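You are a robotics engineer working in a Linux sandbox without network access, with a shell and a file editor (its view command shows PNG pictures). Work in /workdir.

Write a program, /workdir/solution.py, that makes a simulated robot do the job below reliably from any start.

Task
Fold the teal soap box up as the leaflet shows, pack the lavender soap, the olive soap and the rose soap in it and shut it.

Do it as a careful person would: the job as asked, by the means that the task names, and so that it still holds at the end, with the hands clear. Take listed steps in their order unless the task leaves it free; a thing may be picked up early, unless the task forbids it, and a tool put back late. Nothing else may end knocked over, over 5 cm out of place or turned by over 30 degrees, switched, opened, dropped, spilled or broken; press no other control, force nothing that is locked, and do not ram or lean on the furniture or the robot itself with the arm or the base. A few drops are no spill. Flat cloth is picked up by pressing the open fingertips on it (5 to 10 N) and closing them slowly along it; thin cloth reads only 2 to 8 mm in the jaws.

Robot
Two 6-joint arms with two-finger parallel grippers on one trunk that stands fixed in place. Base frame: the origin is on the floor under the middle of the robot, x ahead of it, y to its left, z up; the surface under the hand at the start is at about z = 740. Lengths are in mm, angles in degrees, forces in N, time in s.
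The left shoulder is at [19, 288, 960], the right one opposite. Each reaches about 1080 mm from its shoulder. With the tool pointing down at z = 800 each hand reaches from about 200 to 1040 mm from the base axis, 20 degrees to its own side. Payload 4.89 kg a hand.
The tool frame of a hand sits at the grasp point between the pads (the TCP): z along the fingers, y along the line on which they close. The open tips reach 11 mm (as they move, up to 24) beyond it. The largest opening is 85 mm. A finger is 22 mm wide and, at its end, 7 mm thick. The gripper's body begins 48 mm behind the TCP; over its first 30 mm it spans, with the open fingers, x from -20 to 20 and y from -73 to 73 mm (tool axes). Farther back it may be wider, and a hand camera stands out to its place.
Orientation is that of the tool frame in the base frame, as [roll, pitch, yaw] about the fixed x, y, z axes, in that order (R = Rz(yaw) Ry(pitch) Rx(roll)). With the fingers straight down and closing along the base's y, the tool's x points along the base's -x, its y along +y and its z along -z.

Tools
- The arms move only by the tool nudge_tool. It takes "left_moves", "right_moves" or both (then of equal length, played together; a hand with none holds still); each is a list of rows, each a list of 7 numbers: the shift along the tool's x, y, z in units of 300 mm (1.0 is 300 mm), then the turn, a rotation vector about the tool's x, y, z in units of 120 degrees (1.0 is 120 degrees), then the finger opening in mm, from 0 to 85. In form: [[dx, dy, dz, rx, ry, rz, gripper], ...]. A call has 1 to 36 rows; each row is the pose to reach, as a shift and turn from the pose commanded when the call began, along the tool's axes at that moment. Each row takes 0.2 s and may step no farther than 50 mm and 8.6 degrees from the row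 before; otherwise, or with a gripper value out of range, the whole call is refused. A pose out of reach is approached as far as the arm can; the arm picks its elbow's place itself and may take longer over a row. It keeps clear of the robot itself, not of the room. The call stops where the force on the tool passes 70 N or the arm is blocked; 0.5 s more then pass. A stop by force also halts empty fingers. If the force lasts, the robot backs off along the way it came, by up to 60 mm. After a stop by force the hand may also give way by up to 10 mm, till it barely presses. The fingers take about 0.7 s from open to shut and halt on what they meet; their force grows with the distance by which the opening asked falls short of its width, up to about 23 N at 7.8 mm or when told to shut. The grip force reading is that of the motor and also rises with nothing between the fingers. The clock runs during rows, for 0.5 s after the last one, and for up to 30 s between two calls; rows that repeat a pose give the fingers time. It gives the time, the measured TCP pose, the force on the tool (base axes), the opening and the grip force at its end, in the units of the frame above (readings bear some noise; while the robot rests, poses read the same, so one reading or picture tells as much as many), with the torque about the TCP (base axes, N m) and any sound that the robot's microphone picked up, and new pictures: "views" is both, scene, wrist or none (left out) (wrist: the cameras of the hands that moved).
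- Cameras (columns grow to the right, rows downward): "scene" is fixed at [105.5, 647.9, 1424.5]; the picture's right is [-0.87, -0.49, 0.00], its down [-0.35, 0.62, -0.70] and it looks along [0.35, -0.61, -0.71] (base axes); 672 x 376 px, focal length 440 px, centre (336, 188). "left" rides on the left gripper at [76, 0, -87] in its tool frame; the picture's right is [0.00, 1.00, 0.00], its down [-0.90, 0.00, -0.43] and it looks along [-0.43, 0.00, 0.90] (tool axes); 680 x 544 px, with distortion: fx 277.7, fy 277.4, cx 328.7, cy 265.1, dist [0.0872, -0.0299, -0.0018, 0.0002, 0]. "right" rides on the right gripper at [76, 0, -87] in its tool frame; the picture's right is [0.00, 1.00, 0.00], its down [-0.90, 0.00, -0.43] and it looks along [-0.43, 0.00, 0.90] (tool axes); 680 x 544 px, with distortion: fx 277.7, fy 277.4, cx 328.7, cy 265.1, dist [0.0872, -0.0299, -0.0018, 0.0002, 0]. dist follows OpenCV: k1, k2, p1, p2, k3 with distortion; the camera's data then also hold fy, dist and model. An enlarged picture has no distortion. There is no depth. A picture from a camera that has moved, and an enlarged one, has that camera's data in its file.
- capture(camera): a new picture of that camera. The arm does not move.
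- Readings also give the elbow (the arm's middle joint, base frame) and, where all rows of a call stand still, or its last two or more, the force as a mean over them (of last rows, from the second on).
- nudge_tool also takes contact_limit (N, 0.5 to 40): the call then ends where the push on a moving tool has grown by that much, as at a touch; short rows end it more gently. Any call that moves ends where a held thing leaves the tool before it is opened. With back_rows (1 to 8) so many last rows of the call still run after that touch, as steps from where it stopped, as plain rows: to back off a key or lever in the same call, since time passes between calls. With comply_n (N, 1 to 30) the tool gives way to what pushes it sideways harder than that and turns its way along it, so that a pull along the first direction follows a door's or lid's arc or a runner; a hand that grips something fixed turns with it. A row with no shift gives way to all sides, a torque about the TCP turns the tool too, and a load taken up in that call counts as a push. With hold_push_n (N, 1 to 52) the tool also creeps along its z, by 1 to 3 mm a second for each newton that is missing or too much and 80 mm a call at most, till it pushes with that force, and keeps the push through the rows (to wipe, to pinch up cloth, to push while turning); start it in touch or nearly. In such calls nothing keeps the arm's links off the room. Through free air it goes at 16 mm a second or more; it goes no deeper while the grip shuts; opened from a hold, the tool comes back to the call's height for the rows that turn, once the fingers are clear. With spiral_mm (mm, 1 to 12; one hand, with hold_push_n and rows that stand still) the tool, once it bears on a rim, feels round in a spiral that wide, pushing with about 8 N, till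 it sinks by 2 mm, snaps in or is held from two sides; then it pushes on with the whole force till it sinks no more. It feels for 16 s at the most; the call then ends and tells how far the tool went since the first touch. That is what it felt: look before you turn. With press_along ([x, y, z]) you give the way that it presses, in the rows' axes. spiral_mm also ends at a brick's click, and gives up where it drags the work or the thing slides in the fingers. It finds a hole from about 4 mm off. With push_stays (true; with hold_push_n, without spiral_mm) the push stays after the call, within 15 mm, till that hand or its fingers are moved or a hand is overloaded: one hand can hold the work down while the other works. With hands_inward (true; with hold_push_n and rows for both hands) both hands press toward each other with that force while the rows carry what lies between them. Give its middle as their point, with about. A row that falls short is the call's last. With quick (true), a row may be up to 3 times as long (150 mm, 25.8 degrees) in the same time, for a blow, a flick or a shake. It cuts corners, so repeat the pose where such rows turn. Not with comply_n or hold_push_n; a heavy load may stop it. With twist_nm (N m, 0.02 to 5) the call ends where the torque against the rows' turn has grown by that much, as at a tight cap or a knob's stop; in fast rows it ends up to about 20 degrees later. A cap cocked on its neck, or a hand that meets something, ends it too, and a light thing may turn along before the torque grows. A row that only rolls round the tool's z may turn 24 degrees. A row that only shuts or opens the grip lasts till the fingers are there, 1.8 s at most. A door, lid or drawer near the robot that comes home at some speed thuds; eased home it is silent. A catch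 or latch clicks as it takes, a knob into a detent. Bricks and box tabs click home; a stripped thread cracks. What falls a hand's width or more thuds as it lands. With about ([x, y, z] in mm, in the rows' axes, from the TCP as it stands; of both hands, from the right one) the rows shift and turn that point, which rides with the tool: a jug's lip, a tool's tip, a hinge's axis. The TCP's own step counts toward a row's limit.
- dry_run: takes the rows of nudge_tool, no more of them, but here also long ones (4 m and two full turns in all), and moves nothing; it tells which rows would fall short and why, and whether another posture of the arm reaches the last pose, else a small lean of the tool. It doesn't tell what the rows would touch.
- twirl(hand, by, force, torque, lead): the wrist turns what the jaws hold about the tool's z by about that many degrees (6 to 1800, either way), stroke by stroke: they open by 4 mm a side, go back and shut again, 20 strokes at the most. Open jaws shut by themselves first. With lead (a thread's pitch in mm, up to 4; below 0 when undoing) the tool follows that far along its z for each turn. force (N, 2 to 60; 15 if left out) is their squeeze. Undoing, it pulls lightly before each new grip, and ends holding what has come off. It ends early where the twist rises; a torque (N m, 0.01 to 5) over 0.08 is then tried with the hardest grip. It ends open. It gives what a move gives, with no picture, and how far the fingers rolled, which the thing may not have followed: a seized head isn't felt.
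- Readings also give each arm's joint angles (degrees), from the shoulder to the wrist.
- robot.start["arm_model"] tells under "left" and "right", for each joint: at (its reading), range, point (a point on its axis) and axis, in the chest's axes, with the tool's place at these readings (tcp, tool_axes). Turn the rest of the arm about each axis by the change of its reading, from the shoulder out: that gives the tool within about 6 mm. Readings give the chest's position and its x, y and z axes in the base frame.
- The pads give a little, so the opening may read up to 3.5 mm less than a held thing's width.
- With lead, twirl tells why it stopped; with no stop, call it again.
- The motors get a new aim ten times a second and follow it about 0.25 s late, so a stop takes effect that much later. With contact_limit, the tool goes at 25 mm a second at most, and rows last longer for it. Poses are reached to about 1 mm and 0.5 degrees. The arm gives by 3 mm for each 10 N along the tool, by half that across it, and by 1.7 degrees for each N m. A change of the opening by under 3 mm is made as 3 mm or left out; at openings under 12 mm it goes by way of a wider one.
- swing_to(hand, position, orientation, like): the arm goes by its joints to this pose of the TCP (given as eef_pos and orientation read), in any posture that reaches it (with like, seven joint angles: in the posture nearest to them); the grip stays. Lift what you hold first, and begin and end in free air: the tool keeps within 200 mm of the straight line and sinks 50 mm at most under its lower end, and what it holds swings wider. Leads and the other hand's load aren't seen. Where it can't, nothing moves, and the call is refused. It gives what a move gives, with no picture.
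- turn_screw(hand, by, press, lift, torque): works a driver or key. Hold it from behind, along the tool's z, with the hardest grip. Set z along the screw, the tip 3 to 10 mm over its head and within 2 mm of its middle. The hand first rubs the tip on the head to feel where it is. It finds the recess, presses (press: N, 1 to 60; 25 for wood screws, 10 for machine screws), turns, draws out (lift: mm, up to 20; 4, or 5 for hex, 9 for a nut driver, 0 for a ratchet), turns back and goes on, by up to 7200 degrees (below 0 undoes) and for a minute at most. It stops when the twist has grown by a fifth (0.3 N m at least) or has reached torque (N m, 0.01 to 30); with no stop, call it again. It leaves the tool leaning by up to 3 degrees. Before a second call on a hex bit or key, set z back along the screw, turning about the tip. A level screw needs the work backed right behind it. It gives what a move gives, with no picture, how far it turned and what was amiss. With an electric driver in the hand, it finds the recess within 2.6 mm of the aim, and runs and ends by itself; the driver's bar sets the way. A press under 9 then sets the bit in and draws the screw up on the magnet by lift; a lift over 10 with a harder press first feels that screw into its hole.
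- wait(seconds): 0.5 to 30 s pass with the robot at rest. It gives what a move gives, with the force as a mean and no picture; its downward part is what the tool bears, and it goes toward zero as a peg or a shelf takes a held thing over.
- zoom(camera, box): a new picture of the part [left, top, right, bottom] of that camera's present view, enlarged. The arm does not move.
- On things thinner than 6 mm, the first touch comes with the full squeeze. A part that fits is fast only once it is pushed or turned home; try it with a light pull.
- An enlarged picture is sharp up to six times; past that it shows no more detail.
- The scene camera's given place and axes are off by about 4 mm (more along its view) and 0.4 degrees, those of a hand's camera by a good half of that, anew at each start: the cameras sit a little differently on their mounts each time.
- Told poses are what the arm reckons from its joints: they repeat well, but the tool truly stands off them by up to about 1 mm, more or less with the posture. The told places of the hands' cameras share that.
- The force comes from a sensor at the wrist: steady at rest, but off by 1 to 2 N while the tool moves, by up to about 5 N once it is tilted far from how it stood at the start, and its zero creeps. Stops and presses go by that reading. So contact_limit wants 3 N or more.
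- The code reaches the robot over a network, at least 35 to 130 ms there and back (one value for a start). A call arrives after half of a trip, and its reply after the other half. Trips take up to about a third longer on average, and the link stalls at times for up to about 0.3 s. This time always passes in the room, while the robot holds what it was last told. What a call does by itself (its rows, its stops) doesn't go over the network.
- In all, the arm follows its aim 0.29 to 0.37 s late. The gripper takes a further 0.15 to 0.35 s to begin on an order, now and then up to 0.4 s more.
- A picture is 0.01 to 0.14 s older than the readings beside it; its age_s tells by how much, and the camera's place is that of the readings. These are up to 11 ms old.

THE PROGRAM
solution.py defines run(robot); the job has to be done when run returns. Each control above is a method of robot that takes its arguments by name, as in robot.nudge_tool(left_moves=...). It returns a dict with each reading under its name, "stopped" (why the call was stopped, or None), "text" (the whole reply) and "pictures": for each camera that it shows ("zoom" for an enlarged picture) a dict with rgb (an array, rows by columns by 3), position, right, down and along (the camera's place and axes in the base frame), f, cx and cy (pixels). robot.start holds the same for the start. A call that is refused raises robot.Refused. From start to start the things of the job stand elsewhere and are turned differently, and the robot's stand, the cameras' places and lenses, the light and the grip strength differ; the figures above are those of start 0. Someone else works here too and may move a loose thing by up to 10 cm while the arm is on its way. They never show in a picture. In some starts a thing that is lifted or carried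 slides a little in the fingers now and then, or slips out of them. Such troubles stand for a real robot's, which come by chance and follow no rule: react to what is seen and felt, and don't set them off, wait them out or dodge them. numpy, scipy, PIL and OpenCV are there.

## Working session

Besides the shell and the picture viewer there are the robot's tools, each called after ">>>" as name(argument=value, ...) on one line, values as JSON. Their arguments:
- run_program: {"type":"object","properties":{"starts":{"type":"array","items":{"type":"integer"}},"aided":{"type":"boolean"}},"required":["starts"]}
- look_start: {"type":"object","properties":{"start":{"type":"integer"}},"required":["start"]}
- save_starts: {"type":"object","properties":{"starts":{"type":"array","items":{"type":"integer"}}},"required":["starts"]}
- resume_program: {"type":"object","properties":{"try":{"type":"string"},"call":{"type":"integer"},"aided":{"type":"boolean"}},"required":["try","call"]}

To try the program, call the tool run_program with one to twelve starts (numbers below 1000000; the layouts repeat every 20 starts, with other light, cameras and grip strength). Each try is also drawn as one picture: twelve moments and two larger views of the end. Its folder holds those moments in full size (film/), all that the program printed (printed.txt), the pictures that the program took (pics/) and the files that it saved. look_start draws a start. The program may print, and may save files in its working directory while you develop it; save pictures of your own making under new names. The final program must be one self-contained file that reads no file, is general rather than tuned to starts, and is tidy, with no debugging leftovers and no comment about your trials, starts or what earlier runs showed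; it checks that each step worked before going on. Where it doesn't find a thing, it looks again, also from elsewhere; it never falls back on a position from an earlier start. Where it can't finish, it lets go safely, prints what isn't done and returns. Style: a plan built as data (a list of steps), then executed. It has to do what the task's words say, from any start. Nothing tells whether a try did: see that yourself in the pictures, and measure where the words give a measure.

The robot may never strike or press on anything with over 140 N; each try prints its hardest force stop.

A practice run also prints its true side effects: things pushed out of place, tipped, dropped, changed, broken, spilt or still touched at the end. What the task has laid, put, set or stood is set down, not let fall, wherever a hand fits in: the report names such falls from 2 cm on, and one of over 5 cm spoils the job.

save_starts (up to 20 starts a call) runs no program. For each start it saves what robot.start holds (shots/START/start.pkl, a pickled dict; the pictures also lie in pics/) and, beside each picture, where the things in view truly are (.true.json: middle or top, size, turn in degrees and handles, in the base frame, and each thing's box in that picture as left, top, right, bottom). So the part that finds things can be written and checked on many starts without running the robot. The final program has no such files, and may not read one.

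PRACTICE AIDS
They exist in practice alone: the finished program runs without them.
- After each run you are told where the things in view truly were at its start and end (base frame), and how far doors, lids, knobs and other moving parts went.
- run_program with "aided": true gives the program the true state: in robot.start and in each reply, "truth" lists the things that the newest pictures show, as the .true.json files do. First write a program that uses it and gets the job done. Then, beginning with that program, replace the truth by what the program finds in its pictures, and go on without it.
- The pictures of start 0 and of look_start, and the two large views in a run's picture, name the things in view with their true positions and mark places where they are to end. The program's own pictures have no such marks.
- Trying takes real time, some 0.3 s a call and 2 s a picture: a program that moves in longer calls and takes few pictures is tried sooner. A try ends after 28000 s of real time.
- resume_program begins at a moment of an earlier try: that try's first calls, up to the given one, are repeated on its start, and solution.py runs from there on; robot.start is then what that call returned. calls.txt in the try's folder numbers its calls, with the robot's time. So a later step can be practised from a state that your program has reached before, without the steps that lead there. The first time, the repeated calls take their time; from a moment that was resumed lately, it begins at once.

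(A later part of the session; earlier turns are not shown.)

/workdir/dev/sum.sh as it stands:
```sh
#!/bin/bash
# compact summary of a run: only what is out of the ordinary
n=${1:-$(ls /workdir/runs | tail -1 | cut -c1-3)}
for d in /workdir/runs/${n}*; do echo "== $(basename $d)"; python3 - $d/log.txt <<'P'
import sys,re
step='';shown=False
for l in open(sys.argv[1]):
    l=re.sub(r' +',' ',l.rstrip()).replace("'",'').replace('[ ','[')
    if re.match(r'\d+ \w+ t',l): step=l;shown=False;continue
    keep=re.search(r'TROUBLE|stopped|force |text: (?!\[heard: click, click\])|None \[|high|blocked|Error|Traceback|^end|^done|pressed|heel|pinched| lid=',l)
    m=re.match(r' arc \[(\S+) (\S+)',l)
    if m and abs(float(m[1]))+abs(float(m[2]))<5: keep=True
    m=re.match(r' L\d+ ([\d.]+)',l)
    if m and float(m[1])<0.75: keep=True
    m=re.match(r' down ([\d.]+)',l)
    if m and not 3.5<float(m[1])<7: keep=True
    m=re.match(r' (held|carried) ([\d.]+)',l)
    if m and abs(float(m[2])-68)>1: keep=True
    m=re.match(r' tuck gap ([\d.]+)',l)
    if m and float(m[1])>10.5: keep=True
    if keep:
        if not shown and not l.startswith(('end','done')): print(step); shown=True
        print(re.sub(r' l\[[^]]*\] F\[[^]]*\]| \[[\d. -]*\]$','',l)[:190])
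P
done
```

>>> run_program(starts=[41,43,44,45,47,48,49,52], aided=true)

```text
start 41: the program ran to its end; ended at 929 s after 373 calls; force stops 0; side effects: none; picture: runs/047_start41/film.png
truly, at the start (base frame, mm): teal soap box middle [602.0, 139.0, 741.0], turned -2.0 degrees; lavender soap middle [445.0, -235.0, 749.0], turned -113.0 degrees; teal soap box inside top [602.0, 141.0, 743.0], turned -2.0 degrees; olive soap middle [505.0, -77.0, 749.0], turned 75.0 degrees; rose soap middle [629.0, -114.0, 749.0], turned 95.0 degrees; teal soap box right lid wing middle [723.0, 321.0, 741.0], turned to 0.0 degrees (shut 90.0, open 0.0); teal soap box lid middle [609.0, 322.0, 741.0], turned to -0.0 degrees (shut 90.0, open 0.0); teal soap box lid flap middle [612.0, 407.0, 741.0], turned to 0.0 degrees (shut 90.0, open 0.0); teal soap box right back ear middle [729.0, 228.0, 741.0], turned to 0.0 degrees (shut 90.0, open 0.0); teal soap box back wall middle [605.0, 234.0, 741.0], turned to -0.0 degrees (shut 90.0, open 0.0); teal soap box left lid wing middle [495.0, 329.0, 741.0], turned to 0.0 degrees (shut 90.0, open 0.0); box leaflet middle [906.0, 167.0, 873.0], turned -87.0 degrees; teal soap box right side middle [726.0, 135.0, 741.0], turned to 0.0 degrees (shut 90.0, open 0.0); teal soap box left back ear middle [482.0, 237.0, 741.0], turned to 0.0 degrees (shut 90.0, open 0.0); teal soap box inner wall middle [597.0, -6.0, 741.0], turned to 0.0 degrees (shut 90.0, open 0.0); teal soap box left side middle [478.0, 144.0, 741.0], turned to 0.0 degrees (shut 90.0, open 0.0)
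truly, at the end (base frame, mm): teal soap box middle [599.0, 163.0, 741.0], turned -2.0 degrees; teal soap box wall top middle [597.0, 95.0, 787.0], turned to 88.3 degrees (shut 90.0, open 0.0); teal soap box front wall middle [597.0, 91.0, 764.0], turned to 89.3 degrees (shut 90.0, open 0.0); teal soap box lid flap middle [597.0, 103.0, 768.0], turned to 86.4 degrees (shut 90.0, open 0.0); teal soap box inner wall middle [597.0, 98.0, 765.0], turned to 90.8 degrees (shut 90.0, open 0.0); teal soap box lid middle [599.0, 170.0, 786.0], turned to 93.1 degrees (shut 90.0, open 0.0); teal soap box right lid wing middle [696.0, 164.0, 769.0], turned to 89.4 degrees (shut 90.0, open 0.0); teal soap box left lid wing middle [502.0, 171.0, 769.0], turned to 88.9 degrees (shut 90.0, open 0.0); teal soap box right side middle [701.0, 160.0, 764.0], turned to 89.2 degrees (shut 90.0, open 0.0); teal soap box left side middle [497.0, 166.0, 764.0], turned to 89.2 degrees (shut 90.0, open 0.0); teal soap box back wall middle [601.0, 236.0, 764.0], turned to 87.2 degrees (shut 90.0, open 0.0); box leaflet middle [906.0, 167.0, 873.0], turned -87.0 degrees
truly, parts that move: teal soap box right lid wing turns from 90 (shut) to 0 (open) degrees: 0 at the start, 0 to 151 on the way, 89.4 at the end; teal soap box lid turns from 90 (shut) to 0 (open) degrees: -0 at the start, -2.2 to 93.1 on the way, 93.1 at the end; teal soap box lid flap turns from 90 (shut) to 0 (open) degrees: 0 at the start, 0 to 106.2 on the way, 86.4 at the end; teal soap box right back ear turns from 90 (shut) to 0 (open) degrees: 0 at the start, -27.9 to 155.4 on the way, 89.4 at the end; teal soap box back wall turns from 90 (shut) to 0 (open) degrees: -0 at the start, -0.1 to 90.6 on the way, 87.2 at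 the end; teal soap box left lid wing turns from 90 (shut) to 0 (open) degrees: 0 at the start, 0 to 150 on the way, 88.9 at the end; teal soap box right side turns from 90 (shut) to 0 (open) degrees: 0 at the start, 0 to 146.6 on the way, 89.2 at the end; teal soap box left back ear turns from 90 (shut) to 0 (open) degrees: 0 at the start, -27.9 to 155.9 on the way, 89.5 at the end

start 43: the program ran to its end; ended at 954 s after 373 calls; force stops 0; side effects: none; picture: runs/047_start43/film.png
truly, at the start (base frame, mm): teal soap box middle [534.0, 34.0, 741.0], turned 21.0 degrees; lavender soap middle [403.0, -206.0, 749.0], turned 162.0 degrees; teal soap box inside top [533.0, 35.0, 743.0], turned 21.0 degrees; olive soap middle [400.0, -334.0, 749.0], turned -162.0 degrees; rose soap middle [621.0, -293.0, 749.0], turned 55.0 degrees; teal soap box back wall middle [500.0, 121.0, 741.0], turned to -0.0 degrees (shut 90.0, open 0.0); teal soap box right side middle [650.0, 79.0, 741.0], turned to 0.0 degrees (shut 90.0, open 0.0); teal soap box right back ear middle [615.0, 166.0, 741.0], turned to 0.0 degrees (shut 90.0, open 0.0); teal soap box front wall middle [569.0, -54.0, 741.0], turned to -0.0 degrees (shut 90.0, open 0.0); teal soap box wall top middle [578.0, -78.0, 741.0], turned to -0.0 degrees (shut 90.0, open 0.0); teal soap box right front ear middle [685.0, -11.0, 741.0], turned to -0.0 degrees (shut 90.0, open 0.0); teal soap box left side middle [418.0, -12.0, 741.0], turned to 0.0 degrees (shut 90.0, open 0.0); teal soap box lid middle [467.0, 204.0, 741.0], turned to -0.0 degrees (shut 90.0, open 0.0); teal soap box left back ear middle [384.0, 76.0, 741.0], turned to 0.0 degrees (shut 90.0, open 0.0); teal soap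 box inner wall middle [587.0, -102.0, 741.0], turned to 0.0 degrees (shut 90.0, open 0.0); teal soap box right lid wing middle [572.0, 249.0, 741.0], turned to 0.0 degrees (shut 90.0, open 0.0)
truly, at the end (base frame, mm): teal soap box wall top middle [553.0, -37.0, 787.0], turned to 88.2 degrees (shut 90.0, open 0.0); teal soap box front wall middle [553.0, -41.0, 764.0], turned to 89.3 degrees (shut 90.0, open 0.0); teal soap box inner wall middle [552.0, -34.0, 765.0], turned to 90.9 degrees (shut 90.0, open 0.0); teal soap box lid flap middle [552.0, -29.0, 766.0], turned to 85.7 degrees (shut 90.0, open 0.0); teal soap box lid middle [547.0, 38.0, 785.0], turned to 93.8 degrees (shut 90.0, open 0.0); teal soap box right lid wing middle [644.0, 43.0, 768.0], turned to 90.0 degrees (shut 90.0, open 0.0); teal soap box left lid wing middle [451.0, 28.0, 768.0], turned to 90.2 degrees (shut 90.0, open 0.0); teal soap box right side middle [649.0, 38.0, 764.0], turned to 89.3 degrees (shut 90.0, open 0.0); teal soap box left side middle [446.0, 23.0, 764.0], turned to 89.6 degrees (shut 90.0, open 0.0); teal soap box back wall middle [542.0, 103.0, 764.0], turned to 87.2 degrees (shut 90.0, open 0.0); box leaflet middle [898.0, -78.0, 873.0], turned -92.0 degrees
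truly, parts that move: teal soap box back wall turns from 90 (shut) to 0 (open) degrees: -0 at the start, -0.2 to 90.6 on the way, 87.2 at the end; teal soap box right side turns from 90 (shut) to 0 (open) degrees: 0 at the start, 0 to 146.4 on the way, 89.3 at the end; teal soap box right back ear turns from 90 (shut) to 0 (open) degrees: 0 at the start, -27.9 to 155.5 on the way, 89.3 at the end; teal soap box front wall turns from 90 (shut) to 0 (open) degrees: -0 at the start, -0 to 90.6 on the way, 89.3 at the end; teal soap box wall top turns from 90 (shut) to 0 (open) degrees: -0 at the start, -0 to 98.4 on the way, 88.2 at the end; teal soap box right front ear turns from 90 (shut) to 0 (open) degrees: -0 at the start, -27.9 to 155 on the way, 89.6 at the end; teal soap box left side turns from 90 (shut) to 0 (open) degrees: 0 at the start, 0 to 150 on the way, 89.6 at the end; teal soap box lid turns from 90 (shut) to 0 (open) degrees: -0 at the start, -0.6 to 93.8 on the way, 93.8 at the end

start 44: the program ran to its end; ended at 971 s after 388 calls; force stops 0; side effects: none; picture: runs/047_start44/film.png
truly, at the start (base frame, mm): teal soap box middle [401.0, 91.0, 741.0], turned 24.0 degrees; lavender soap middle [444.0, -246.0, 749.0], turned -110.0 degrees; teal soap box inside top [400.0, 92.0, 743.0], turned 24.0 degrees; olive soap middle [399.0, -138.0, 749.0], turned -155.0 degrees; rose soap middle [550.0, -152.0, 749.0], turned 164.0 degrees; box leaflet middle [779.0, 130.0, 873.0], turned -110.0 degrees; teal soap box right side middle [514.0, 142.0, 741.0], turned to 0.0 degrees (shut 90.0, open 0.0); teal soap box right back ear middle [475.0, 227.0, 741.0], turned to 0.0 degrees (shut 90.0, open 0.0); teal soap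 box right front ear middle [554.0, 54.0, 741.0], turned to -0.0 degrees (shut 90.0, open 0.0); teal soap box right lid wing middle [428.0, 307.0, 741.0], turned to 0.0 degrees (shut 90.0, open 0.0); teal soap box back wall middle [362.0, 177.0, 741.0], turned to -0.0 degrees (shut 90.0, open 0.0); teal soap box front wall middle [440.0, 5.0, 741.0], turned to -0.0 degrees (shut 90.0, open 0.0); teal soap box lid middle [325.0, 258.0, 741.0], turned to -0.0 degrees (shut 90.0, open 0.0); teal soap box wall top middle [451.0, -19.0, 741.0], turned to -0.0 degrees (shut 90.0, open 0.0); teal soap box inner wall middle [461.0, -42.0, 741.0], turned to -0.0 degrees (shut 90.0, open 0.0); teal soap box lid flap middle [290.0, 335.0, 741.0], turned to 0.0 degrees (shut 90.0, open 0.0)
truly, at the end (base frame, mm): teal soap box wall top middle [544.0, 155.0, 787.0], turned to 87.3 degrees (shut 90.0, open 0.0); teal soap box front wall middle [544.0, 152.0, 764.0], turned to 89.3 degrees (shut 90.0, open 0.0); teal soap box inner wall middle [545.0, 159.0, 765.0], turned to 91.8 degrees (shut 90.0, open 0.0); teal soap box lid flap middle [545.0, 163.0, 766.0], turned to 87.2 degrees (shut 90.0, open 0.0); teal soap box lid middle [553.0, 230.0, 785.0], turned to 92.6 degrees (shut 90.0, open 0.0); teal soap box right lid wing middle [648.0, 217.0, 768.0], turned to 91.2 degrees (shut 90.0, open 0.0); teal soap box left lid wing middle [456.0, 238.0, 768.0], turned to 90.0 degrees (shut 90.0, open 0.0); teal soap box right side middle [653.0, 212.0, 764.0], turned to 89.5 degrees (shut 90.0, open 0.0); teal soap box left side middle [451.0, 235.0, 764.0], turned to 89.2 degrees (shut 90.0, open 0.0); box leaflet middle [779.0, 130.0, 873.0], turned -110.0 degrees; teal soap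 box back wall middle [560.0, 295.0, 764.0], turned to 88.3 degrees (shut 90.0, open 0.0)
truly, parts that move: teal soap box right side turns from 90 (shut) to 0 (open) degrees: 0 at the start, 0 to 146.6 on the way, 89.5 at the end; teal soap box right back ear turns from 90 (shut) to 0 (open) degrees: 0 at the start, -27.9 to 152.6 on the way, 89.7 at the end; teal soap box right front ear turns from 90 (shut) to 0 (open) degrees: -0 at the start, -27.9 to 153.3 on the way, 89.6 at the end; teal soap box right lid wing turns from 90 (shut) to 0 (open) degrees: 0 at the start, 0 to 153.4 on the way, 91.2 at the end; teal soap box back wall turns from 90 (shut) to 0 (open) degrees: -0 at the start, -0.4 to 90.6 on the way, 88.3 at the end; teal soap box front wall turns from 90 (shut) to 0 (open) degrees: -0 at the start, -0 to 90.7 on the way, 89.3 at the end; teal soap box lid turns from 90 (shut) to 0 (open) degrees: -0 at the start, -0.3 to 92.6 on the way, 92.6 at the end; teal soap box wall top turns from 90 (shut) to 0 (open) degrees: -0 at the start, -0 to 98 on the way, 87.3 at the end

start 45: the program ran to its end; ended at 947 s after 372 calls; force stops 0; side effects: none; picture: runs/047_start45/film.png
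truly, at the start (base frame, mm): teal soap box middle [533.0, 91.0, 741.0], turned 6.0 degrees; lavender soap middle [431.0, -232.0, 749.0], turned 89.0 degrees; teal soap box inside top [533.0, 93.0, 743.0], turned 6.0 degrees; olive soap middle [475.0, -116.0, 749.0], turned -18.0 degrees; rose soap middle [525.0, -255.0, 749.0], turned 43.0 degrees; teal soap box right back ear middle [647.0, 197.0, 741.0], turned to 0.0 degrees (shut 90.0, open 0.0); teal soap box right lid wing middle [628.0, 288.0, 741.0], turned to 0.0 degrees (shut 90.0, open 0.0); teal soap box right side middle [657.0, 104.0, 741.0], turned to 0.0 degrees (shut 90.0, open 0.0); teal soap box back wall middle [524.0, 185.0, 741.0], turned to -0.0 degrees (shut 90.0, open 0.0); teal soap box lid middle [514.0, 274.0, 741.0], turned to 0.0 degrees (shut 90.0, open 0.0); box leaflet middle [860.0, 64.0, 873.0], turned -104.0 degrees; teal soap box lid flap middle [506.0, 358.0, 741.0], turned to 0.0 degrees (shut 90.0, open 0.0); teal soap box right front ear middle [667.0, 8.0, 741.0], turned to -0.0 degrees (shut 90.0, open 0.0); teal soap box left lid wing middle [401.0, 265.0, 741.0], turned to 0.0 degrees (shut 90.0, open 0.0); teal soap box left back ear middle [400.0, 172.0, 741.0], turned to 0.0 degrees (shut 90.0, open 0.0); teal soap box front wall middle [543.0, -3.0, 741.0], turned to -0.0 degrees (shut 90.0, open 0.0)
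truly, at the end (base frame, mm): teal soap box middle [562.0, 139.0, 741.0], turned -8.0 degrees; teal soap box wall top middle [553.0, 71.0, 787.0], turned to 87.8 degrees (shut 90.0, open 0.0); teal soap box front wall middle [553.0, 68.0, 764.0], turned to 89.3 degrees (shut 90.0, open 0.0); teal soap box lid flap middle [554.0, 79.0, 768.0], turned to 86.5 degrees (shut 90.0, open 0.0); teal soap box inner wall middle [554.0, 75.0, 765.0], turned to 91.2 degrees (shut 90.0, open 0.0); teal soap box lid middle [563.0, 146.0, 786.0], turned to 93.1 degrees (shut 90.0, open 0.0); teal soap box right lid wing middle [659.0, 131.0, 769.0], turned to 91.3 degrees (shut 90.0, open 0.0); teal soap box left lid wing middle [467.0, 156.0, 769.0], turned to 89.5 degrees (shut 90.0, open 0.0); teal soap box right side middle [663.0, 126.0, 764.0], turned to 89.9 degrees (shut 90.0, open 0.0); teal soap box left side middle [462.0, 152.0, 764.0], turned to 89.7 degrees (shut 90.0, open 0.0); teal soap box back wall middle [572.0, 211.0, 764.0], turned to 87.2 degrees (shut 90.0, open 0.0); box leaflet middle [860.0, 64.0, 873.0], turned -104.0 degrees
truly, parts that move: teal soap box right back ear turns from 90 (shut) to 0 (open) degrees: 0 at the start, -27.9 to 156 on the way, 89.4 at the end; teal soap box right lid wing turns from 90 (shut) to 0 (open) degrees: 0 at the start, 0 to 153.5 on the way, 91.3 at the end; teal soap box right side turns from 90 (shut) to 0 (open) degrees: 0 at the start, 0 to 146.5 on the way, 89.9 at the end; teal soap box back wall turns from 90 (shut) to 0 (open) degrees: -0 at the start, -0.1 to 90.6 on the way, 87.2 at the end; teal soap box lid turns from 90 (shut) to 0 (open) degrees: 0 at the start, -0.1 to 93.1 on the way, 93.1 at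 the end; teal soap box lid flap turns from 90 (shut) to 0 (open) degrees: 0 at the start, 0 to 102.8 on the way, 86.5 at the end; teal soap box right front ear turns from 90 (shut) to 0 (open) degrees: -0 at the start, -27.9 to 153.9 on the way, 89.6 at the end; teal soap box left lid wing turns from 90 (shut) to 0 (open) degrees: 0 at the start, 0 to 152.7 on the way, 89.5 at the end

start 47: the program ran to its end; ended at 1002 s after 397 calls; force stops 0; side effects: none; picture: runs/047_start47/film.png
truly, at the start (base frame, mm): teal soap box middle [501.0, 14.0, 741.0], turned -14.0 degrees; lavender soap middle [393.0, -211.0, 749.0], turned -126.0 degrees; teal soap box inside top [501.0, 16.0, 743.0], turned -14.0 degrees; olive soap middle [491.0, -248.0, 749.0], turned 126.0 degrees; rose soap middle [630.0, -223.0, 749.0], turned 150.0 degrees; teal soap box back wall middle [523.0, 106.0, 741.0], turned to -0.0 degrees (shut 90.0, open 0.0); teal soap box lid middle [544.0, 192.0, 741.0], turned to -0.0 degrees (shut 90.0, open 0.0); teal soap box right back ear middle [643.0, 76.0, 741.0], turned to 0.0 degrees (shut 90.0, open 0.0); teal soap box right lid wing middle [656.0, 168.0, 741.0], turned to 0.0 degrees (shut 90.0, open 0.0); teal soap box right side middle [622.0, -15.0, 741.0], turned to 0.0 degrees (shut 90.0, open 0.0); teal soap box left back ear middle [403.0, 134.0, 741.0], turned to 0.0 degrees (shut 90.0, open 0.0); teal soap box inner wall middle [467.0, -127.0, 741.0], turned to 0.0 degrees (shut 90.0, open 0.0); teal soap box left lid wing middle [434.0, 222.0, 741.0], turned to 0.0 degrees (shut 90.0, open 0.0); teal soap box lid flap middle [564.0, 274.0, 741.0], turned to 0.0 degrees (shut 90.0, open 0.0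); teal soap box left side middle [380.0, 43.0, 741.0], turned to 0.0 degrees (shut 90.0, open 0.0); teal soap box wall top middle [473.0, -103.0, 741.0], turned to -0.0 degrees (shut 90.0, open 0.0)
truly, at the end (base frame, mm): teal soap box wall top middle [503.0, -30.0, 787.0], turned to 89.8 degrees (shut 90.0, open 0.0); teal soap box front wall middle [503.0, -33.0, 764.0], turned to 89.3 degrees (shut 90.0, open 0.0); teal soap box lid flap middle [504.0, -22.0, 768.0], turned to 86.4 degrees (shut 90.0, open 0.0); teal soap box lid middle [512.0, 45.0, 786.0], turned to 93.1 degrees (shut 90.0, open 0.0); teal soap box right lid wing middle [608.0, 32.0, 769.0], turned to 90.4 degrees (shut 90.0, open 0.0); teal soap box left lid wing middle [415.0, 53.0, 769.0], turned to 89.8 degrees (shut 90.0, open 0.0); teal soap box right side middle [612.0, 27.0, 764.0], turned to 89.5 degrees (shut 90.0, open 0.0); teal soap box left side middle [410.0, 49.0, 764.0], turned to 89.6 degrees (shut 90.0, open 0.0); teal soap box back wall middle [519.0, 111.0, 764.0], turned to 87.2 degrees (shut 90.0, open 0.0); box leaflet middle [811.0, -71.0, 873.0], turned -91.0 degrees
truly, parts that move: teal soap box back wall turns from 90 (shut) to 0 (open) degrees: -0 at the start, -0.1 to 90.6 on the way, 87.2 at the end; teal soap box lid turns from 90 (shut) to 0 (open) degrees: -0 at the start, -0 to 93.1 on the way, 93.1 at the end; teal soap box right back ear turns from 90 (shut) to 0 (open) degrees: 0 at the start, -27.9 to 153.9 on the way, 89.3 at the end; teal soap box right lid wing turns from 90 (shut) to 0 (open) degrees: 0 at the start, 0 to 152.3 on the way, 90.4 at the end; teal soap box right side turns from 90 (shut) to 0 (open) degrees: 0 at the start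, 0 to 146 on the way, 89.5 at the end; teal soap box left back ear turns from 90 (shut) to 0 (open) degrees: 0 at the start, -27.9 to 153.9 on the way, 89.4 at the end; teal soap box inner wall turns from 90 (shut) to 0 (open) degrees: 0 at the start, 0 to 102.1 on the way, 89.3 at the end; teal soap box left lid wing turns from 90 (shut) to 0 (open) degrees: 0 at the start, 0 to 152 on the way, 89.8 at the end

start 48: the program ran to its end; ended at 971 s after 380 calls; force stops 0; side effects: none; picture: runs/047_start48/film.png
truly, at the start (base frame, mm): teal soap box middle [512.0, 172.0, 741.0], turned 28.0 degrees; lavender soap middle [558.0, -86.0, 749.0], turned 15.0 degrees; teal soap box inside top [511.0, 173.0, 743.0], turned 28.0 degrees; olive soap middle [424.0, -76.0, 749.0], turned -166.0 degrees; rose soap middle [559.0, -295.0, 749.0], turned 110.0 degrees; teal soap box right back ear middle [578.0, 313.0, 741.0], turned to 0.0 degrees (shut 90.0, open 0.0); teal soap box right side middle [622.0, 230.0, 741.0], turned to 0.0 degrees (shut 90.0, open 0.0); teal soap box right lid wing middle [526.0, 390.0, 741.0], turned to 0.0 degrees (shut 90.0, open 0.0); teal soap box back wall middle [468.0, 255.0, 741.0], turned to -0.0 degrees (shut 90.0, open 0.0); teal soap box right front ear middle [667.0, 144.0, 741.0], turned to -0.0 degrees (shut 90.0, open 0.0); teal soap box lid middle [427.0, 334.0, 741.0], turned to -0.0 degrees (shut 90.0, open 0.0); teal soap box front wall middle [556.0, 89.0, 741.0], turned to -0.0 degrees (shut 90.0, open 0.0); teal soap box lid flap middle [387.0, 409.0, 741.0], turned to 0.0 degrees (shut 90.0, open 0.0); teal soap box left front ear middle [448.0, 28.0, 741.0], turned to -0.0 degrees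 (shut 90.0, open 0.0); teal soap box wall top middle [568.0, 66.0, 741.0], turned to -0.0 degrees (shut 90.0, open 0.0); teal soap box inner wall middle [580.0, 43.0, 741.0], turned to -0.0 degrees (shut 90.0, open 0.0)
truly, at the end (base frame, mm): teal soap box wall top middle [537.0, 107.0, 787.0], turned to 86.9 degrees (shut 90.0, open 0.0); teal soap box front wall middle [537.0, 103.0, 764.0], turned to 89.3 degrees (shut 90.0, open 0.0); teal soap box lid flap middle [539.0, 115.0, 768.0], turned to 86.4 degrees (shut 90.0, open 0.0); teal soap box inner wall middle [538.0, 110.0, 765.0], turned to 92.1 degrees (shut 90.0, open 0.0); teal soap box lid middle [551.0, 181.0, 786.0], turned to 93.1 degrees (shut 90.0, open 0.0); teal soap box left lid wing middle [455.0, 196.0, 769.0], turned to 89.2 degrees (shut 90.0, open 0.0); teal soap box left side middle [449.0, 192.0, 764.0], turned to 89.2 degrees (shut 90.0, open 0.0); teal soap box right side middle [650.0, 156.0, 764.0], turned to 89.2 degrees (shut 90.0, open 0.0); teal soap box back wall middle [562.0, 246.0, 764.0], turned to 87.2 degrees (shut 90.0, open 0.0); box leaflet middle [901.0, 92.0, 873.0], turned -108.0 degrees
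truly, parts that move: teal soap box right back ear turns from 90 (shut) to 0 (open) degrees: 0 at the start, -37.9 to 154 on the way, 89.3 at the end; teal soap box right side turns from 90 (shut) to 0 (open) degrees: 0 at the start, 0 to 149 on the way, 89.2 at the end; teal soap box right lid wing turns from 90 (shut) to 0 (open) degrees: 0 at the start, 0 to 154.7 on the way, 91.8 at the end; teal soap box back wall turns from 90 (shut) to 0 (open) degrees: -0 at the start, -0.4 to 90.6 on the way, 87.2 at the end; teal soap box right front ear turns from 90 (shut) to 0 (open) degrees: -0 at the start, -37.9 to 152.3 on the way, 89.6 at the end; teal soap box lid turns from 90 (shut) to 0 (open) degrees: -0 at the start, -2.2 to 93.1 on the way, 93.1 at the end; teal soap box front wall turns from 90 (shut) to 0 (open) degrees: -0 at the start, -0 to 90.6 on the way, 89.3 at the end; teal soap box lid flap turns from 90 (shut) to 0 (open) degrees: 0 at the start, 0 to 103.7 on the way, 86.4 at the end

start 49: the program ran to its end; ended at 928 s after 375 calls; force stops 0; side effects: none; picture: runs/047_start49/film.png
truly, at the start (base frame, mm): teal soap box middle [447.0, 84.0, 741.0], turned -20.0 degrees; lavender soap middle [610.0, -259.0, 749.0], turned 93.0 degrees; teal soap box inside top [448.0, 86.0, 743.0], turned -20.0 degrees; olive soap middle [509.0, -173.0, 749.0], turned 67.0 degrees; rose soap middle [681.0, -165.0, 749.0], turned 139.0 degrees; teal soap box right back ear middle [595.0, 131.0, 741.0], turned to 0.0 degrees (shut 90.0, open 0.0); teal soap box right lid wing middle [617.0, 221.0, 741.0], turned to 0.0 degrees (shut 90.0, open 0.0); teal soap box back wall middle [479.0, 173.0, 741.0], turned to -0.0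 degrees (shut 90.0, open 0.0); teal soap box lid middle [508.0, 257.0, 741.0], turned to -0.0 degrees (shut 90.0, open 0.0); teal soap box right side middle [564.0, 42.0, 741.0], turned to 0.0 degrees (shut 90.0, open 0.0); teal soap box lid flap middle [537.0, 336.0, 741.0], turned to 0.0 degrees (shut 90.0, open 0.0); teal soap box left lid wing middle [402.0, 297.0, 741.0], turned to 0.0 degrees (shut 90.0, open 0.0); teal soap box left back ear middle [362.0, 214.0, 741.0], turned to 0.0 degrees (shut 90.0, open 0.0); teal soap box right front ear middle [532.0, -49.0, 741.0], turned to -0.0 degrees (shut 90.0, open 0.0); teal soap box front wall middle [416.0, -5.0, 741.0], turned to -0.0 degrees (shut 90.0, open 0.0); teal soap box left side middle [330.0, 126.0, 741.0], turned to 0.0 degrees (shut 90.0, open 0.0)
truly, at the end (base frame, mm): teal soap box inside top [562.0, 100.0, 743.0], turned -2.0 degrees; teal soap box wall top middle [560.0, 30.0, 787.0], turned to 87.7 degrees (shut 90.0, open 0.0); teal soap box front wall middle [559.0, 27.0, 764.0], turned to 89.3 degrees (shut 90.0, open 0.0); teal soap box inner wall middle [560.0, 34.0, 765.0], turned to 91.4 degrees (shut 90.0, open 0.0); teal soap box lid flap middle [560.0, 38.0, 767.0], turned to 86.0 degrees (shut 90.0, open 0.0); teal soap box lid middle [562.0, 106.0, 786.0], turned to 93.5 degrees (shut 90.0, open 0.0); teal soap box right lid wing middle [659.0, 100.0, 769.0], turned to 90.3 degrees (shut 90.0, open 0.0); teal soap box left lid wing middle [465.0, 106.0, 769.0], turned to 89.8 degrees (shut 90.0, open 0.0); teal soap box right side middle [663.0, 96.0, 764.0], turned to 89.5 degrees (shut 90.0, open 0.0); teal soap box left side middle [460.0, 102.0, 764.0], turned to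 89.8 degrees (shut 90.0, open 0.0); teal soap box back wall middle [564.0, 171.0, 764.0], turned to 87.2 degrees (shut 90.0, open 0.0); box leaflet middle [904.0, 2.0, 873.0], turned -90.0 degrees
truly, parts that move: teal soap box right back ear turns from 90 (shut) to 0 (open) degrees: 0 at the start, -27.5 to 154.5 on the way, 89.3 at the end; teal soap box right lid wing turns from 90 (shut) to 0 (open) degrees: 0 at the start, 0 to 152.3 on the way, 90.3 at the end; teal soap box back wall turns from 90 (shut) to 0 (open) degrees: -0 at the start, -0.1 to 90.6 on the way, 87.2 at the end; teal soap box lid turns from 90 (shut) to 0 (open) degrees: -0 at the start, -2 to 93.5 on the way, 93.5 at the end; teal soap box right side turns from 90 (shut) to 0 (open) degrees: 0 at the start, 0 to 145.9 on the way, 89.5 at the end; teal soap box lid flap turns from 90 (shut) to 0 (open) degrees: 0 at the start, 0 to 103.6 on the way, 86 at the end; teal soap box left lid wing turns from 90 (shut) to 0 (open) degrees: 0 at the start, 0 to 154 on the way, 89.8 at the end; teal soap box left back ear turns from 90 (shut) to 0 (open) degrees: 0 at the start, -32.4 to 154.2 on the way, 89.4 at the end

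start 52: the program ran to its end; ended at 986 s after 382 calls; force stops 0; side effects: none; picture: runs/047_start52/film.png
truly, at the start (base frame, mm): teal soap box middle [521.0, 121.0, 741.0], turned 9.0 degrees; lavender soap middle [380.0, -107.0, 749.0], turned -105.0 degrees; teal soap box inside top [521.0, 122.0, 743.0], turned 9.0 degrees; olive soap middle [593.0, -226.0, 749.0], turned 177.0 degrees; rose soap middle [671.0, -65.0, 749.0], turned -109.0 degrees; teal soap box back wall middle [506.0, 214.0, 741.0], turned to -0.0 degrees (shut 90.0, open 0.0); teal soap box right back ear middle [629.0, 232.0, 741.0], turned to 0.0 degrees (shut 90.0, open 0.0); teal soap box right side middle [644.0, 140.0, 741.0], turned to 0.0 degrees (shut 90.0, open 0.0); teal soap box right lid wing middle [605.0, 322.0, 741.0], turned to 0.0 degrees (shut 90.0, open 0.0); teal soap box lid middle [492.0, 302.0, 741.0], turned to -0.0 degrees (shut 90.0, open 0.0); box leaflet middle [825.0, 85.0, 873.0], turned -91.0 degrees; teal soap box left back ear middle [384.0, 194.0, 741.0], turned to 0.0 degrees (shut 90.0, open 0.0); teal soap box front wall middle [536.0, 27.0, 741.0], turned to -0.0 degrees (shut 90.0, open 0.0); teal soap box lid flap middle [479.0, 385.0, 741.0], turned to 0.0 degrees (shut 90.0, open 0.0); teal soap box right front ear middle [659.0, 44.0, 741.0], turned to -0.0 degrees (shut 90.0, open 0.0); teal soap box left lid wing middle [379.0, 287.0, 741.0], turned to 0.0 degrees (shut 90.0, open 0.0)
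truly, at the end (base frame, mm): teal soap box wall top middle [539.0, -19.0, 787.0], turned to 86.6 degrees (shut 90.0, open 0.0); teal soap box front wall middle [539.0, -22.0, 764.0], turned to 89.3 degrees (shut 90.0, open 0.0); teal soap box inner wall middle [539.0, -15.0, 765.0], turned to 92.4 degrees (shut 90.0, open 0.0); teal soap box lid flap middle [539.0, -11.0, 766.0], turned to 86.0 degrees (shut 90.0, open 0.0); teal soap box lid middle [536.0, 57.0, 786.0], turned to 93.6 degrees (shut 90.0, open 0.0); teal soap box right lid wing middle [633.0, 58.0, 769.0], turned to 90.2 degrees (shut 90.0, open 0.0); teal soap box left lid wing middle [439.0, 50.0, 769.0], turned to 89.4 degrees (shut 90.0, open 0.0); teal soap box right side middle [637.0, 54.0, 764.0], turned to 89.7 degrees (shut 90.0, open 0.0); teal soap box left side middle [434.0, 45.0, 764.0], turned to 89.7 degrees (shut 90.0, open 0.0); teal soap box back wall middle [533.0, 122.0, 764.0], turned to 87.2 degrees (shut 90.0, open 0.0); box leaflet middle [825.0, 85.0, 873.0], turned -91.0 degrees
truly, parts that move: teal soap box back wall turns from 90 (shut) to 0 (open) degrees: -0 at the start, -0.2 to 90.6 on the way, 87.2 at the end; teal soap box right back ear turns from 90 (shut) to 0 (open) degrees: 0 at the start, -27.9 to 154.6 on the way, 89.4 at the end; teal soap box right side turns from 90 (shut) to 0 (open) degrees: 0 at the start, 0 to 146.6 on the way, 89.7 at the end; teal soap box right lid wing turns from 90 (shut) to 0 (open) degrees: 0 at the start, 0 to 152.1 on the way, 90.2 at the end; teal soap box lid turns from 90 (shut) to 0 (open) degrees: -0 at the start, -0.2 to 93.6 on the way, 93.6 at the end; teal soap box left back ear turns from 90 (shut) to 0 (open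) degrees: 0 at the start, -27.9 to 154.8 on the way, 89.4 at the end; teal soap box front wall turns from 90 (shut) to 0 (open) degrees: -0 at the start, -0 to 90.6 on the way, 89.3 at the end; teal soap box lid flap turns from 90 (shut) to 0 (open) degrees: 0 at the start, 0 to 101.9 on the way, 86 at the end
```

```bash
cd /workdir; dev/sum.sh
```

```text
== 047_start41
8 raise_front_wall t314.4
 heel r[-0.3 -51.8 50.9] F[-1.9 0.4 14.8] {FW: 87.8, wt: 97.1, iw: 10.5}
9 tuck_inner_wall t399.2
 pinched r[0.2 -69. 9.4] F[2.4 1.7 -1.9] {FW: 90.0, wt: 74.3, iw: 106.1}
16 pack t695.6
 down 7.018283994396484
20 shut t850.3
 pressed r[-0.1 -43.9 47.4] F[0.3 -1.7 1.4] {lid: 93.1, flap: 86.4, bw: None}
 L76 0.89 lid=89/93.1
done t929.2
end {iw: 90.8, wt: 88.3, lid: 93.1, flap: 86.4, FW: 89.3, fw: 89.4, ffe: 89.6, bw: 45.2, nw: 88.9, fbe: 91.5, nfe: 89.6, nbe: 92.9, fs: 89.2, ns: 89.2}
== 047_start43
8 raise_front_wall t324.0
 heel r[0.2 -52.1 51.6] F[-4. 0.9 20.9] {FW: 89.3, wt: 97.8, iw: 9.1}
9 tuck_inner_wall t408.5
 pinched r[0.1 -69.1 9.9] F[1.8 1.4 0.8] {FW: 89.9, wt: 70.9, iw: 109.3}
20 shut t873.7
 pressed r[-0.4 -44.3 46.9] F[-0.1 -0.4 1.4] {lid: 93.8, flap: 85.8, bw: None}
 L76 0.89 lid=89/93.8
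done t953.9
end {iw: 90.9, wt: 88.2, lid: 93.8, flap: 85.7, FW: 89.3, fw: 90.0, ffe: 89.6, bw: 45.3, fbe: 91.0, nw: 90.2, nfe: 89.6, ns: 89.6, fs: 89.3, nbe: 90.7}
== 047_start44
8 raise_front_wall t323.5
 heel r[0.1 -51.5 51.5] F[-2.1 1.7 19.1] {FW: 88.0, wt: 97.0, iw: 8.9}
9 tuck_inner_wall t407.3
 pinched r[0.6 -68. 9.4] F[0.9 2.1 0. ] {FW: 89.9, wt: 70.8, iw: 109.3}
16 pack t728.4
 down 14.218140961961126
17 pack t771.1
 down 7.51842702574254
20 shut t892.3
 pressed r[-0.2 -43.9 46.7] F[0.5 0.1 2.2] {lid: 92.5, flap: 87.3, bw: None}
 L78 0.89 lid=89/92.6
done t970.7
end {iw: 91.8, lid: 92.6, wt: 87.3, flap: 87.2, FW: 89.3, fw: 91.2, ffe: 89.6, bw: 45.2, fbe: 89.6, nw: 90.0, nfe: 89.6, nbe: 89.9, ns: 89.2, fs: 89.5}
== 047_start45
8 raise_front_wall t322.0
 heel r[-0. -51.6 50.9] F[-1.9 0.1 16.6] {FW: 89.3, wt: 96.5, iw: 5.2}
9 tuck_inner_wall t406.1
 pinched r[0.5 -67.9 9.4] F[0.8 3.6 -0.8] {FW: 89.9, wt: 71.5, iw: 108.6}
20 shut t867.4
 pressed r[0.4 -43.8 46.7] F[0.5 -1.3 1.6] {lid: 93.0, flap: 86.5, bw: None}
 L76 0.94 lid=89/93.1
done t946.5
end {iw: 91.2, lid: 93.1, wt: 87.8, flap: 86.5, FW: 89.3, fw: 91.3, ffe: 89.6, bw: 45.3, fbe: 91.9, nw: 89.5, nfe: 89.6, nbe: 90.6, ns: 89.7, fs: 89.9}
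== 047_start47
8 raise_front_wall t321.6
 heel r[1. -51.7 49.7] F[1.6 1.7 14.1] {FW: 87.4, wt: 96.7, iw: 11.1}
9 tuck_inner_wall t402.7
 tuck gap 13.6
 pinched r[-0.4 -67.4 9.6] F[3.2 3.8 -0.3] {FW: 89.3, wt: 71.3, iw: 102.1}
 pinched r[-0.3 -68.8 10.6] F[1.7 1.8 0.5] {FW: 89.6, wt: 81.1, iw: 99.4}
17 pack t781.0
 held 60.0
 down 2.3183698150777445
 down 7.718169569058205
20 shut t920.7
 pressed r[0.3 -44.2 46.4] F[-0.2 -0. 2.5] {lid: 93.1, flap: 86.4, bw: None}
 L81 0.89 e[1.5 2.5 0.1] lid=89/93.1
done t1001.9
end {iw: 89.3, lid: 93.1, wt: 89.8, flap: 86.4, FW: 89.3, fw: 90.4, ffe: 89.6, bw: 45.0, fbe: 90.6, nw: 89.8, nfe: 89.6, nbe: 90.8, ns: 89.6, fs: 89.5}
== 047_start48
8 raise_front_wall t323.9
 heel r[-0.1 -51.3 51.6] F[-1.4 -1.2 16.5] {FW: 88.3, wt: 96.7, iw: 8.7}
9 tuck_inner_wall t408.3
 tuck gap 16.8
 pinched r[0.5 -65.4 10.8] F[0.2 8.6 -1.9] {FW: 88.7, wt: 76.8, iw: 92.1}
 pinched r[0.2 -68.3 10.3] F[0.8 1.9 -3.8] {FW: 89.8, wt: 74.7, iw: 105.6}
20 shut t891.1
 pressed r[-0.1 -43.6 47.7] F[0.1 -1. 2.5] {lid: 93.0, flap: 86.5, bw: 87.2}
 L76 0.95 lid=89/93.1
done t970.7
end {iw: 92.1, wt: 86.9, lid: 93.1, flap: 86.4, FW: 89.3, fw: 91.8, ffe: 89.6, bw: 87.2, fbe: 90.5, nw: 89.2, nfe: 89.6, nbe: 91.5, ns: 89.2, fs: 89.2}
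== 047_start49
8 raise_front_wall t318.7
 heel r[0.7 -52. 51.7] F[-2.6 -0.2 18.3] {FW: 88.3, wt: 97.3, iw: 9.9}
9 tuck_inner_wall t402.4
 pinched r[-0.1 -68.1 9.2] F[0. 2. -0.8] {FW: 89.9, wt: 71.0, iw: 109.2}
16 pack t696.9
 down 7.318283994396552
20 shut t850.1
 pressed r[0.2 -43.8 47.2] F[-0. 0.1 0.5] {lid: 93.5, flap: 86.0, bw: None}
 L76 0.89 lid=90/93.5
done t928.0
end {iw: 91.4, lid: 93.5, wt: 87.7, flap: 86.0, fw: 90.3, FW: 89.3, ffe: 89.6, bw: 45.3, fbe: 90.7, nw: 89.8, nfe: 89.6, ns: 89.8, fs: 89.5, nbe: 90.8}
== 047_start52
8 raise_front_wall t327.1
 heel r[0.3 -52. 51.5] F[-1.8 1.5 18.8] {FW: 87.9, wt: 97.2, iw: 7.7}
9 tuck_inner_wall t413.1
 pinched r[0.3 -67.6 10.4] F[-0.3 6.2 2.5] {FW: 89.9, wt: 71.3, iw: 108.8}
16 pack t747.3
 down 2.818398421129018
17 pack t787.2
 down 2.9182839943965746
18 pack t832.7
 down 1.6181695690581819
20 shut t904.2
 pressed r[-0.1 -43.9 46.2] F[-0.5 0.7 2. ] {lid: 93.6, flap: 86.0, bw: None}
 L78 0.89 e[0.5 -2.5 0.3] lid=90/93.6
done t985.2
end {iw: 92.4, lid: 93.6, wt: 86.6, flap: 86.0, FW: 89.3, fw: 90.2, ffe: 89.6, bw: 45.3, nw: 89.4, fbe: 90.9, nfe: 89.6, nbe: 91.2, ns: 89.7, fs: 89.7}
```

```bash
cd /workdir; cp -r src src_047; for r in 44 47 52; do echo == $r; sed -n '/^16 pack/,/^20 shut/p' runs/047_start$r/log.txt | sed 's/  */ /g' | cut -c1-130; done
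```

```text
== 44
16 pack t728.4
 L47 0.88 e[0. 1.9 0. ] 
 soap [-482.8 -1.2 -14.1]
 grip [ 443.7 -246.3 69.6] [0. 0. 2.] 68.0 -1.00 [495.6 233.7 83.7]
 held 67.9 [ 0. 0.1 -0.3]
 carried 67.9 [ 0.4 -0.9 -1.1] [495.5 233.6 71. ] None
 down 14.218140961961126
 L50 0.89 e[0.1 1.7 0. ] 
 soap [-0.5 -1.8 -0.2]
17 pack t771.1
 L53 0.89 e[0. 1.8 0. ] 
 soap [-379.8 111.9 -59.1]
 grip [ 399.3 -137.9 -155.4] [0. 0. 2.] 68.0 -1.00 [552.2 227.3 -96.3]
 held 67.9 [ 0.7 -0.6 0.3]
 carried 67.9 [ 0.5 -1.4 0.1] [551.8 226.8 71.1] None
 down 7.51842702574254
 L56 0.91 e[0.1 2. 0. ] 
 soap [-1.4 1.4 0.3]
18 pack t816.9
 L59 0.91 e[0.1 1.7 0.1] 
 soap [-377.7 18.3 78.7]
 grip [ 549.3 -152.4 162.4] [0. 0. 2.] 68.0 -1.00 [608.9 221. 83.7]
 held 68.2 [ 1. -0.2 0.4]
 carried 68.2 [ 1.1 -0.8 -0.4] [608.4 220.4 71.4] None
 down 5.118026535751369
 L62 0.91 e[0. 1.8 0. ] 
 soap [-0.9 -0.6 0.4]
19 check_soaps t863.5
 L65 0.93 e[0.2 1.8 0.1] 
 soap [-0.8 -2.4 -0.4]
 L68 0.93 e[0.2 1.8 0.1] 
 soap [-1.1 1. 0.2]
 soap [-0.9 -0.5 0.4]
20 shut t892.3
== 47
16 pack t740.3
 L47 0.93 e[0.8 2.1 0.1] 
 soap [-263.5 31.8 -29.9]
 grip [ 395. -209.7 53.9] [0. 0. 2.] 68.0 -1.00 [455.3 48.8 83.8]
 held 68.0 [0.1 0.3 0.3]
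 carried 68.0 [ 0.8 -0.2 -0.2] [454.7 48.7 70.7] None
 down 5.91805514232567
 L50 0.94 e[0.8 1.9 0.1] 
 soap [ 0.1 -2.1 0. ]
17 pack t781.0
 L53 0.93 e[0.9 2. 0.1] 
 soap [-289.6 -12.3 41.8]
 grip [ 492.9 -246.8 125.6] [0. 0. 2.] 68.0 -1.00 [512.1 42.5 83.8]
 held 60.0 [0.5 0.3 0.3]
 down 2.3183698150777445
 L56 0.94 e[0.8 2.1 0.1] 
 soap [-215.4 -35.7 42.4]
 grip [ 524.1 -175.4 126.1] [0. 0. 2.] 68.0 -1.00 [512. 42.6 83.8]
 held 68.0 [0.5 0.6 0.2]
 carried 68.0 [ 0.3 0.6 -0.2] [511.4 42.7 69.6] None
 down 7.718169569058205
 L59 0.94 e[0.8 2. 0.1] 
 soap [ 0.7 -0.3 0.3]
18 pack t846.5
 L62 0.94 e[0.9 1.9 0.1] 
 soap [-249.6 -90.4 67.3]
 grip [ 631.4 -221.7 151. ] [0. 0. 2.] 68.0 -1.00 [568.7 36.2 83.8]
 held 68.5 [0.7 0.5 0.1]
 carried 68.5 [ 0.5 0.1 -0.1] [568.6 36.5 71.1] None
 down 5.5179121088444845
 L65 0.94 e[0.8 2.1 0.1] 
 soap [ 1.5 -0.4 -0.2]
19 check_soaps t891.1
 L68 0.94 e[0.8 2.2 0.1] 
 soap [ 0.2 -2.3 0. ]
 L71 0.94 e[0.9 2.1 0.1] 
 soap [ 0.4 -0.8 0.2]
 L74 0.93 e[1. 2.4 0.1] 
 soap [ 1.4 -0.1 0.1]
20 shut t920.7
== 52
16 pack t747.3
 soap [-150.1 103.3 -16.1]
 grip [ 382.1 -106.6 76.5] [0. 0. 2.] 68.0 -1.00 [478.5 48.1 92.6]
 held 68.5 [-0.1 0.6 0.6]
 carried 68.5 [-0.7 0.6 1. ] [478.3 47.7 70.2] None
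 down 2.818398421129018
 soap [-0.1 -2.4 0.5]
17 pack t787.2
 soap [-279.7 -46.6 84.3]
 grip [ 594.7 -226.9 176.9] [0. 0. 2.] 68.0 -1.00 [535.5 50.5 92.6]
 held 68.0 [-0.7 0.9 1.1]
 carried 68.0 [-0.2 0.4 0.5] [535.2 50.7 71.3] None
 down 2.9182839943965746
 soap [ 0.7 -1.9 1.1]
18 pack t832.7
 soap [-121.8 -75. -21.8]
 grip [672.9 -65.1 70.8] [0. 0. 2.] 68.0 -1.00 [592.5 53.2 92.6]
 held 68.0 [-0.4 0.7 0.7]
 carried 68.0 [-1. 0.5 1. ] [592.6 52.8 70.7] None
 down 1.6181695690581819
 soap [ 0.7 -1.4 0.5]
19 check_soaps t874.2
 soap [-0.2 -2.5 0.3]
 soap [ 0.9 -1.8 1.3]
 soap [ 0.6 -1.6 0.6]
20 shut t904.2
```

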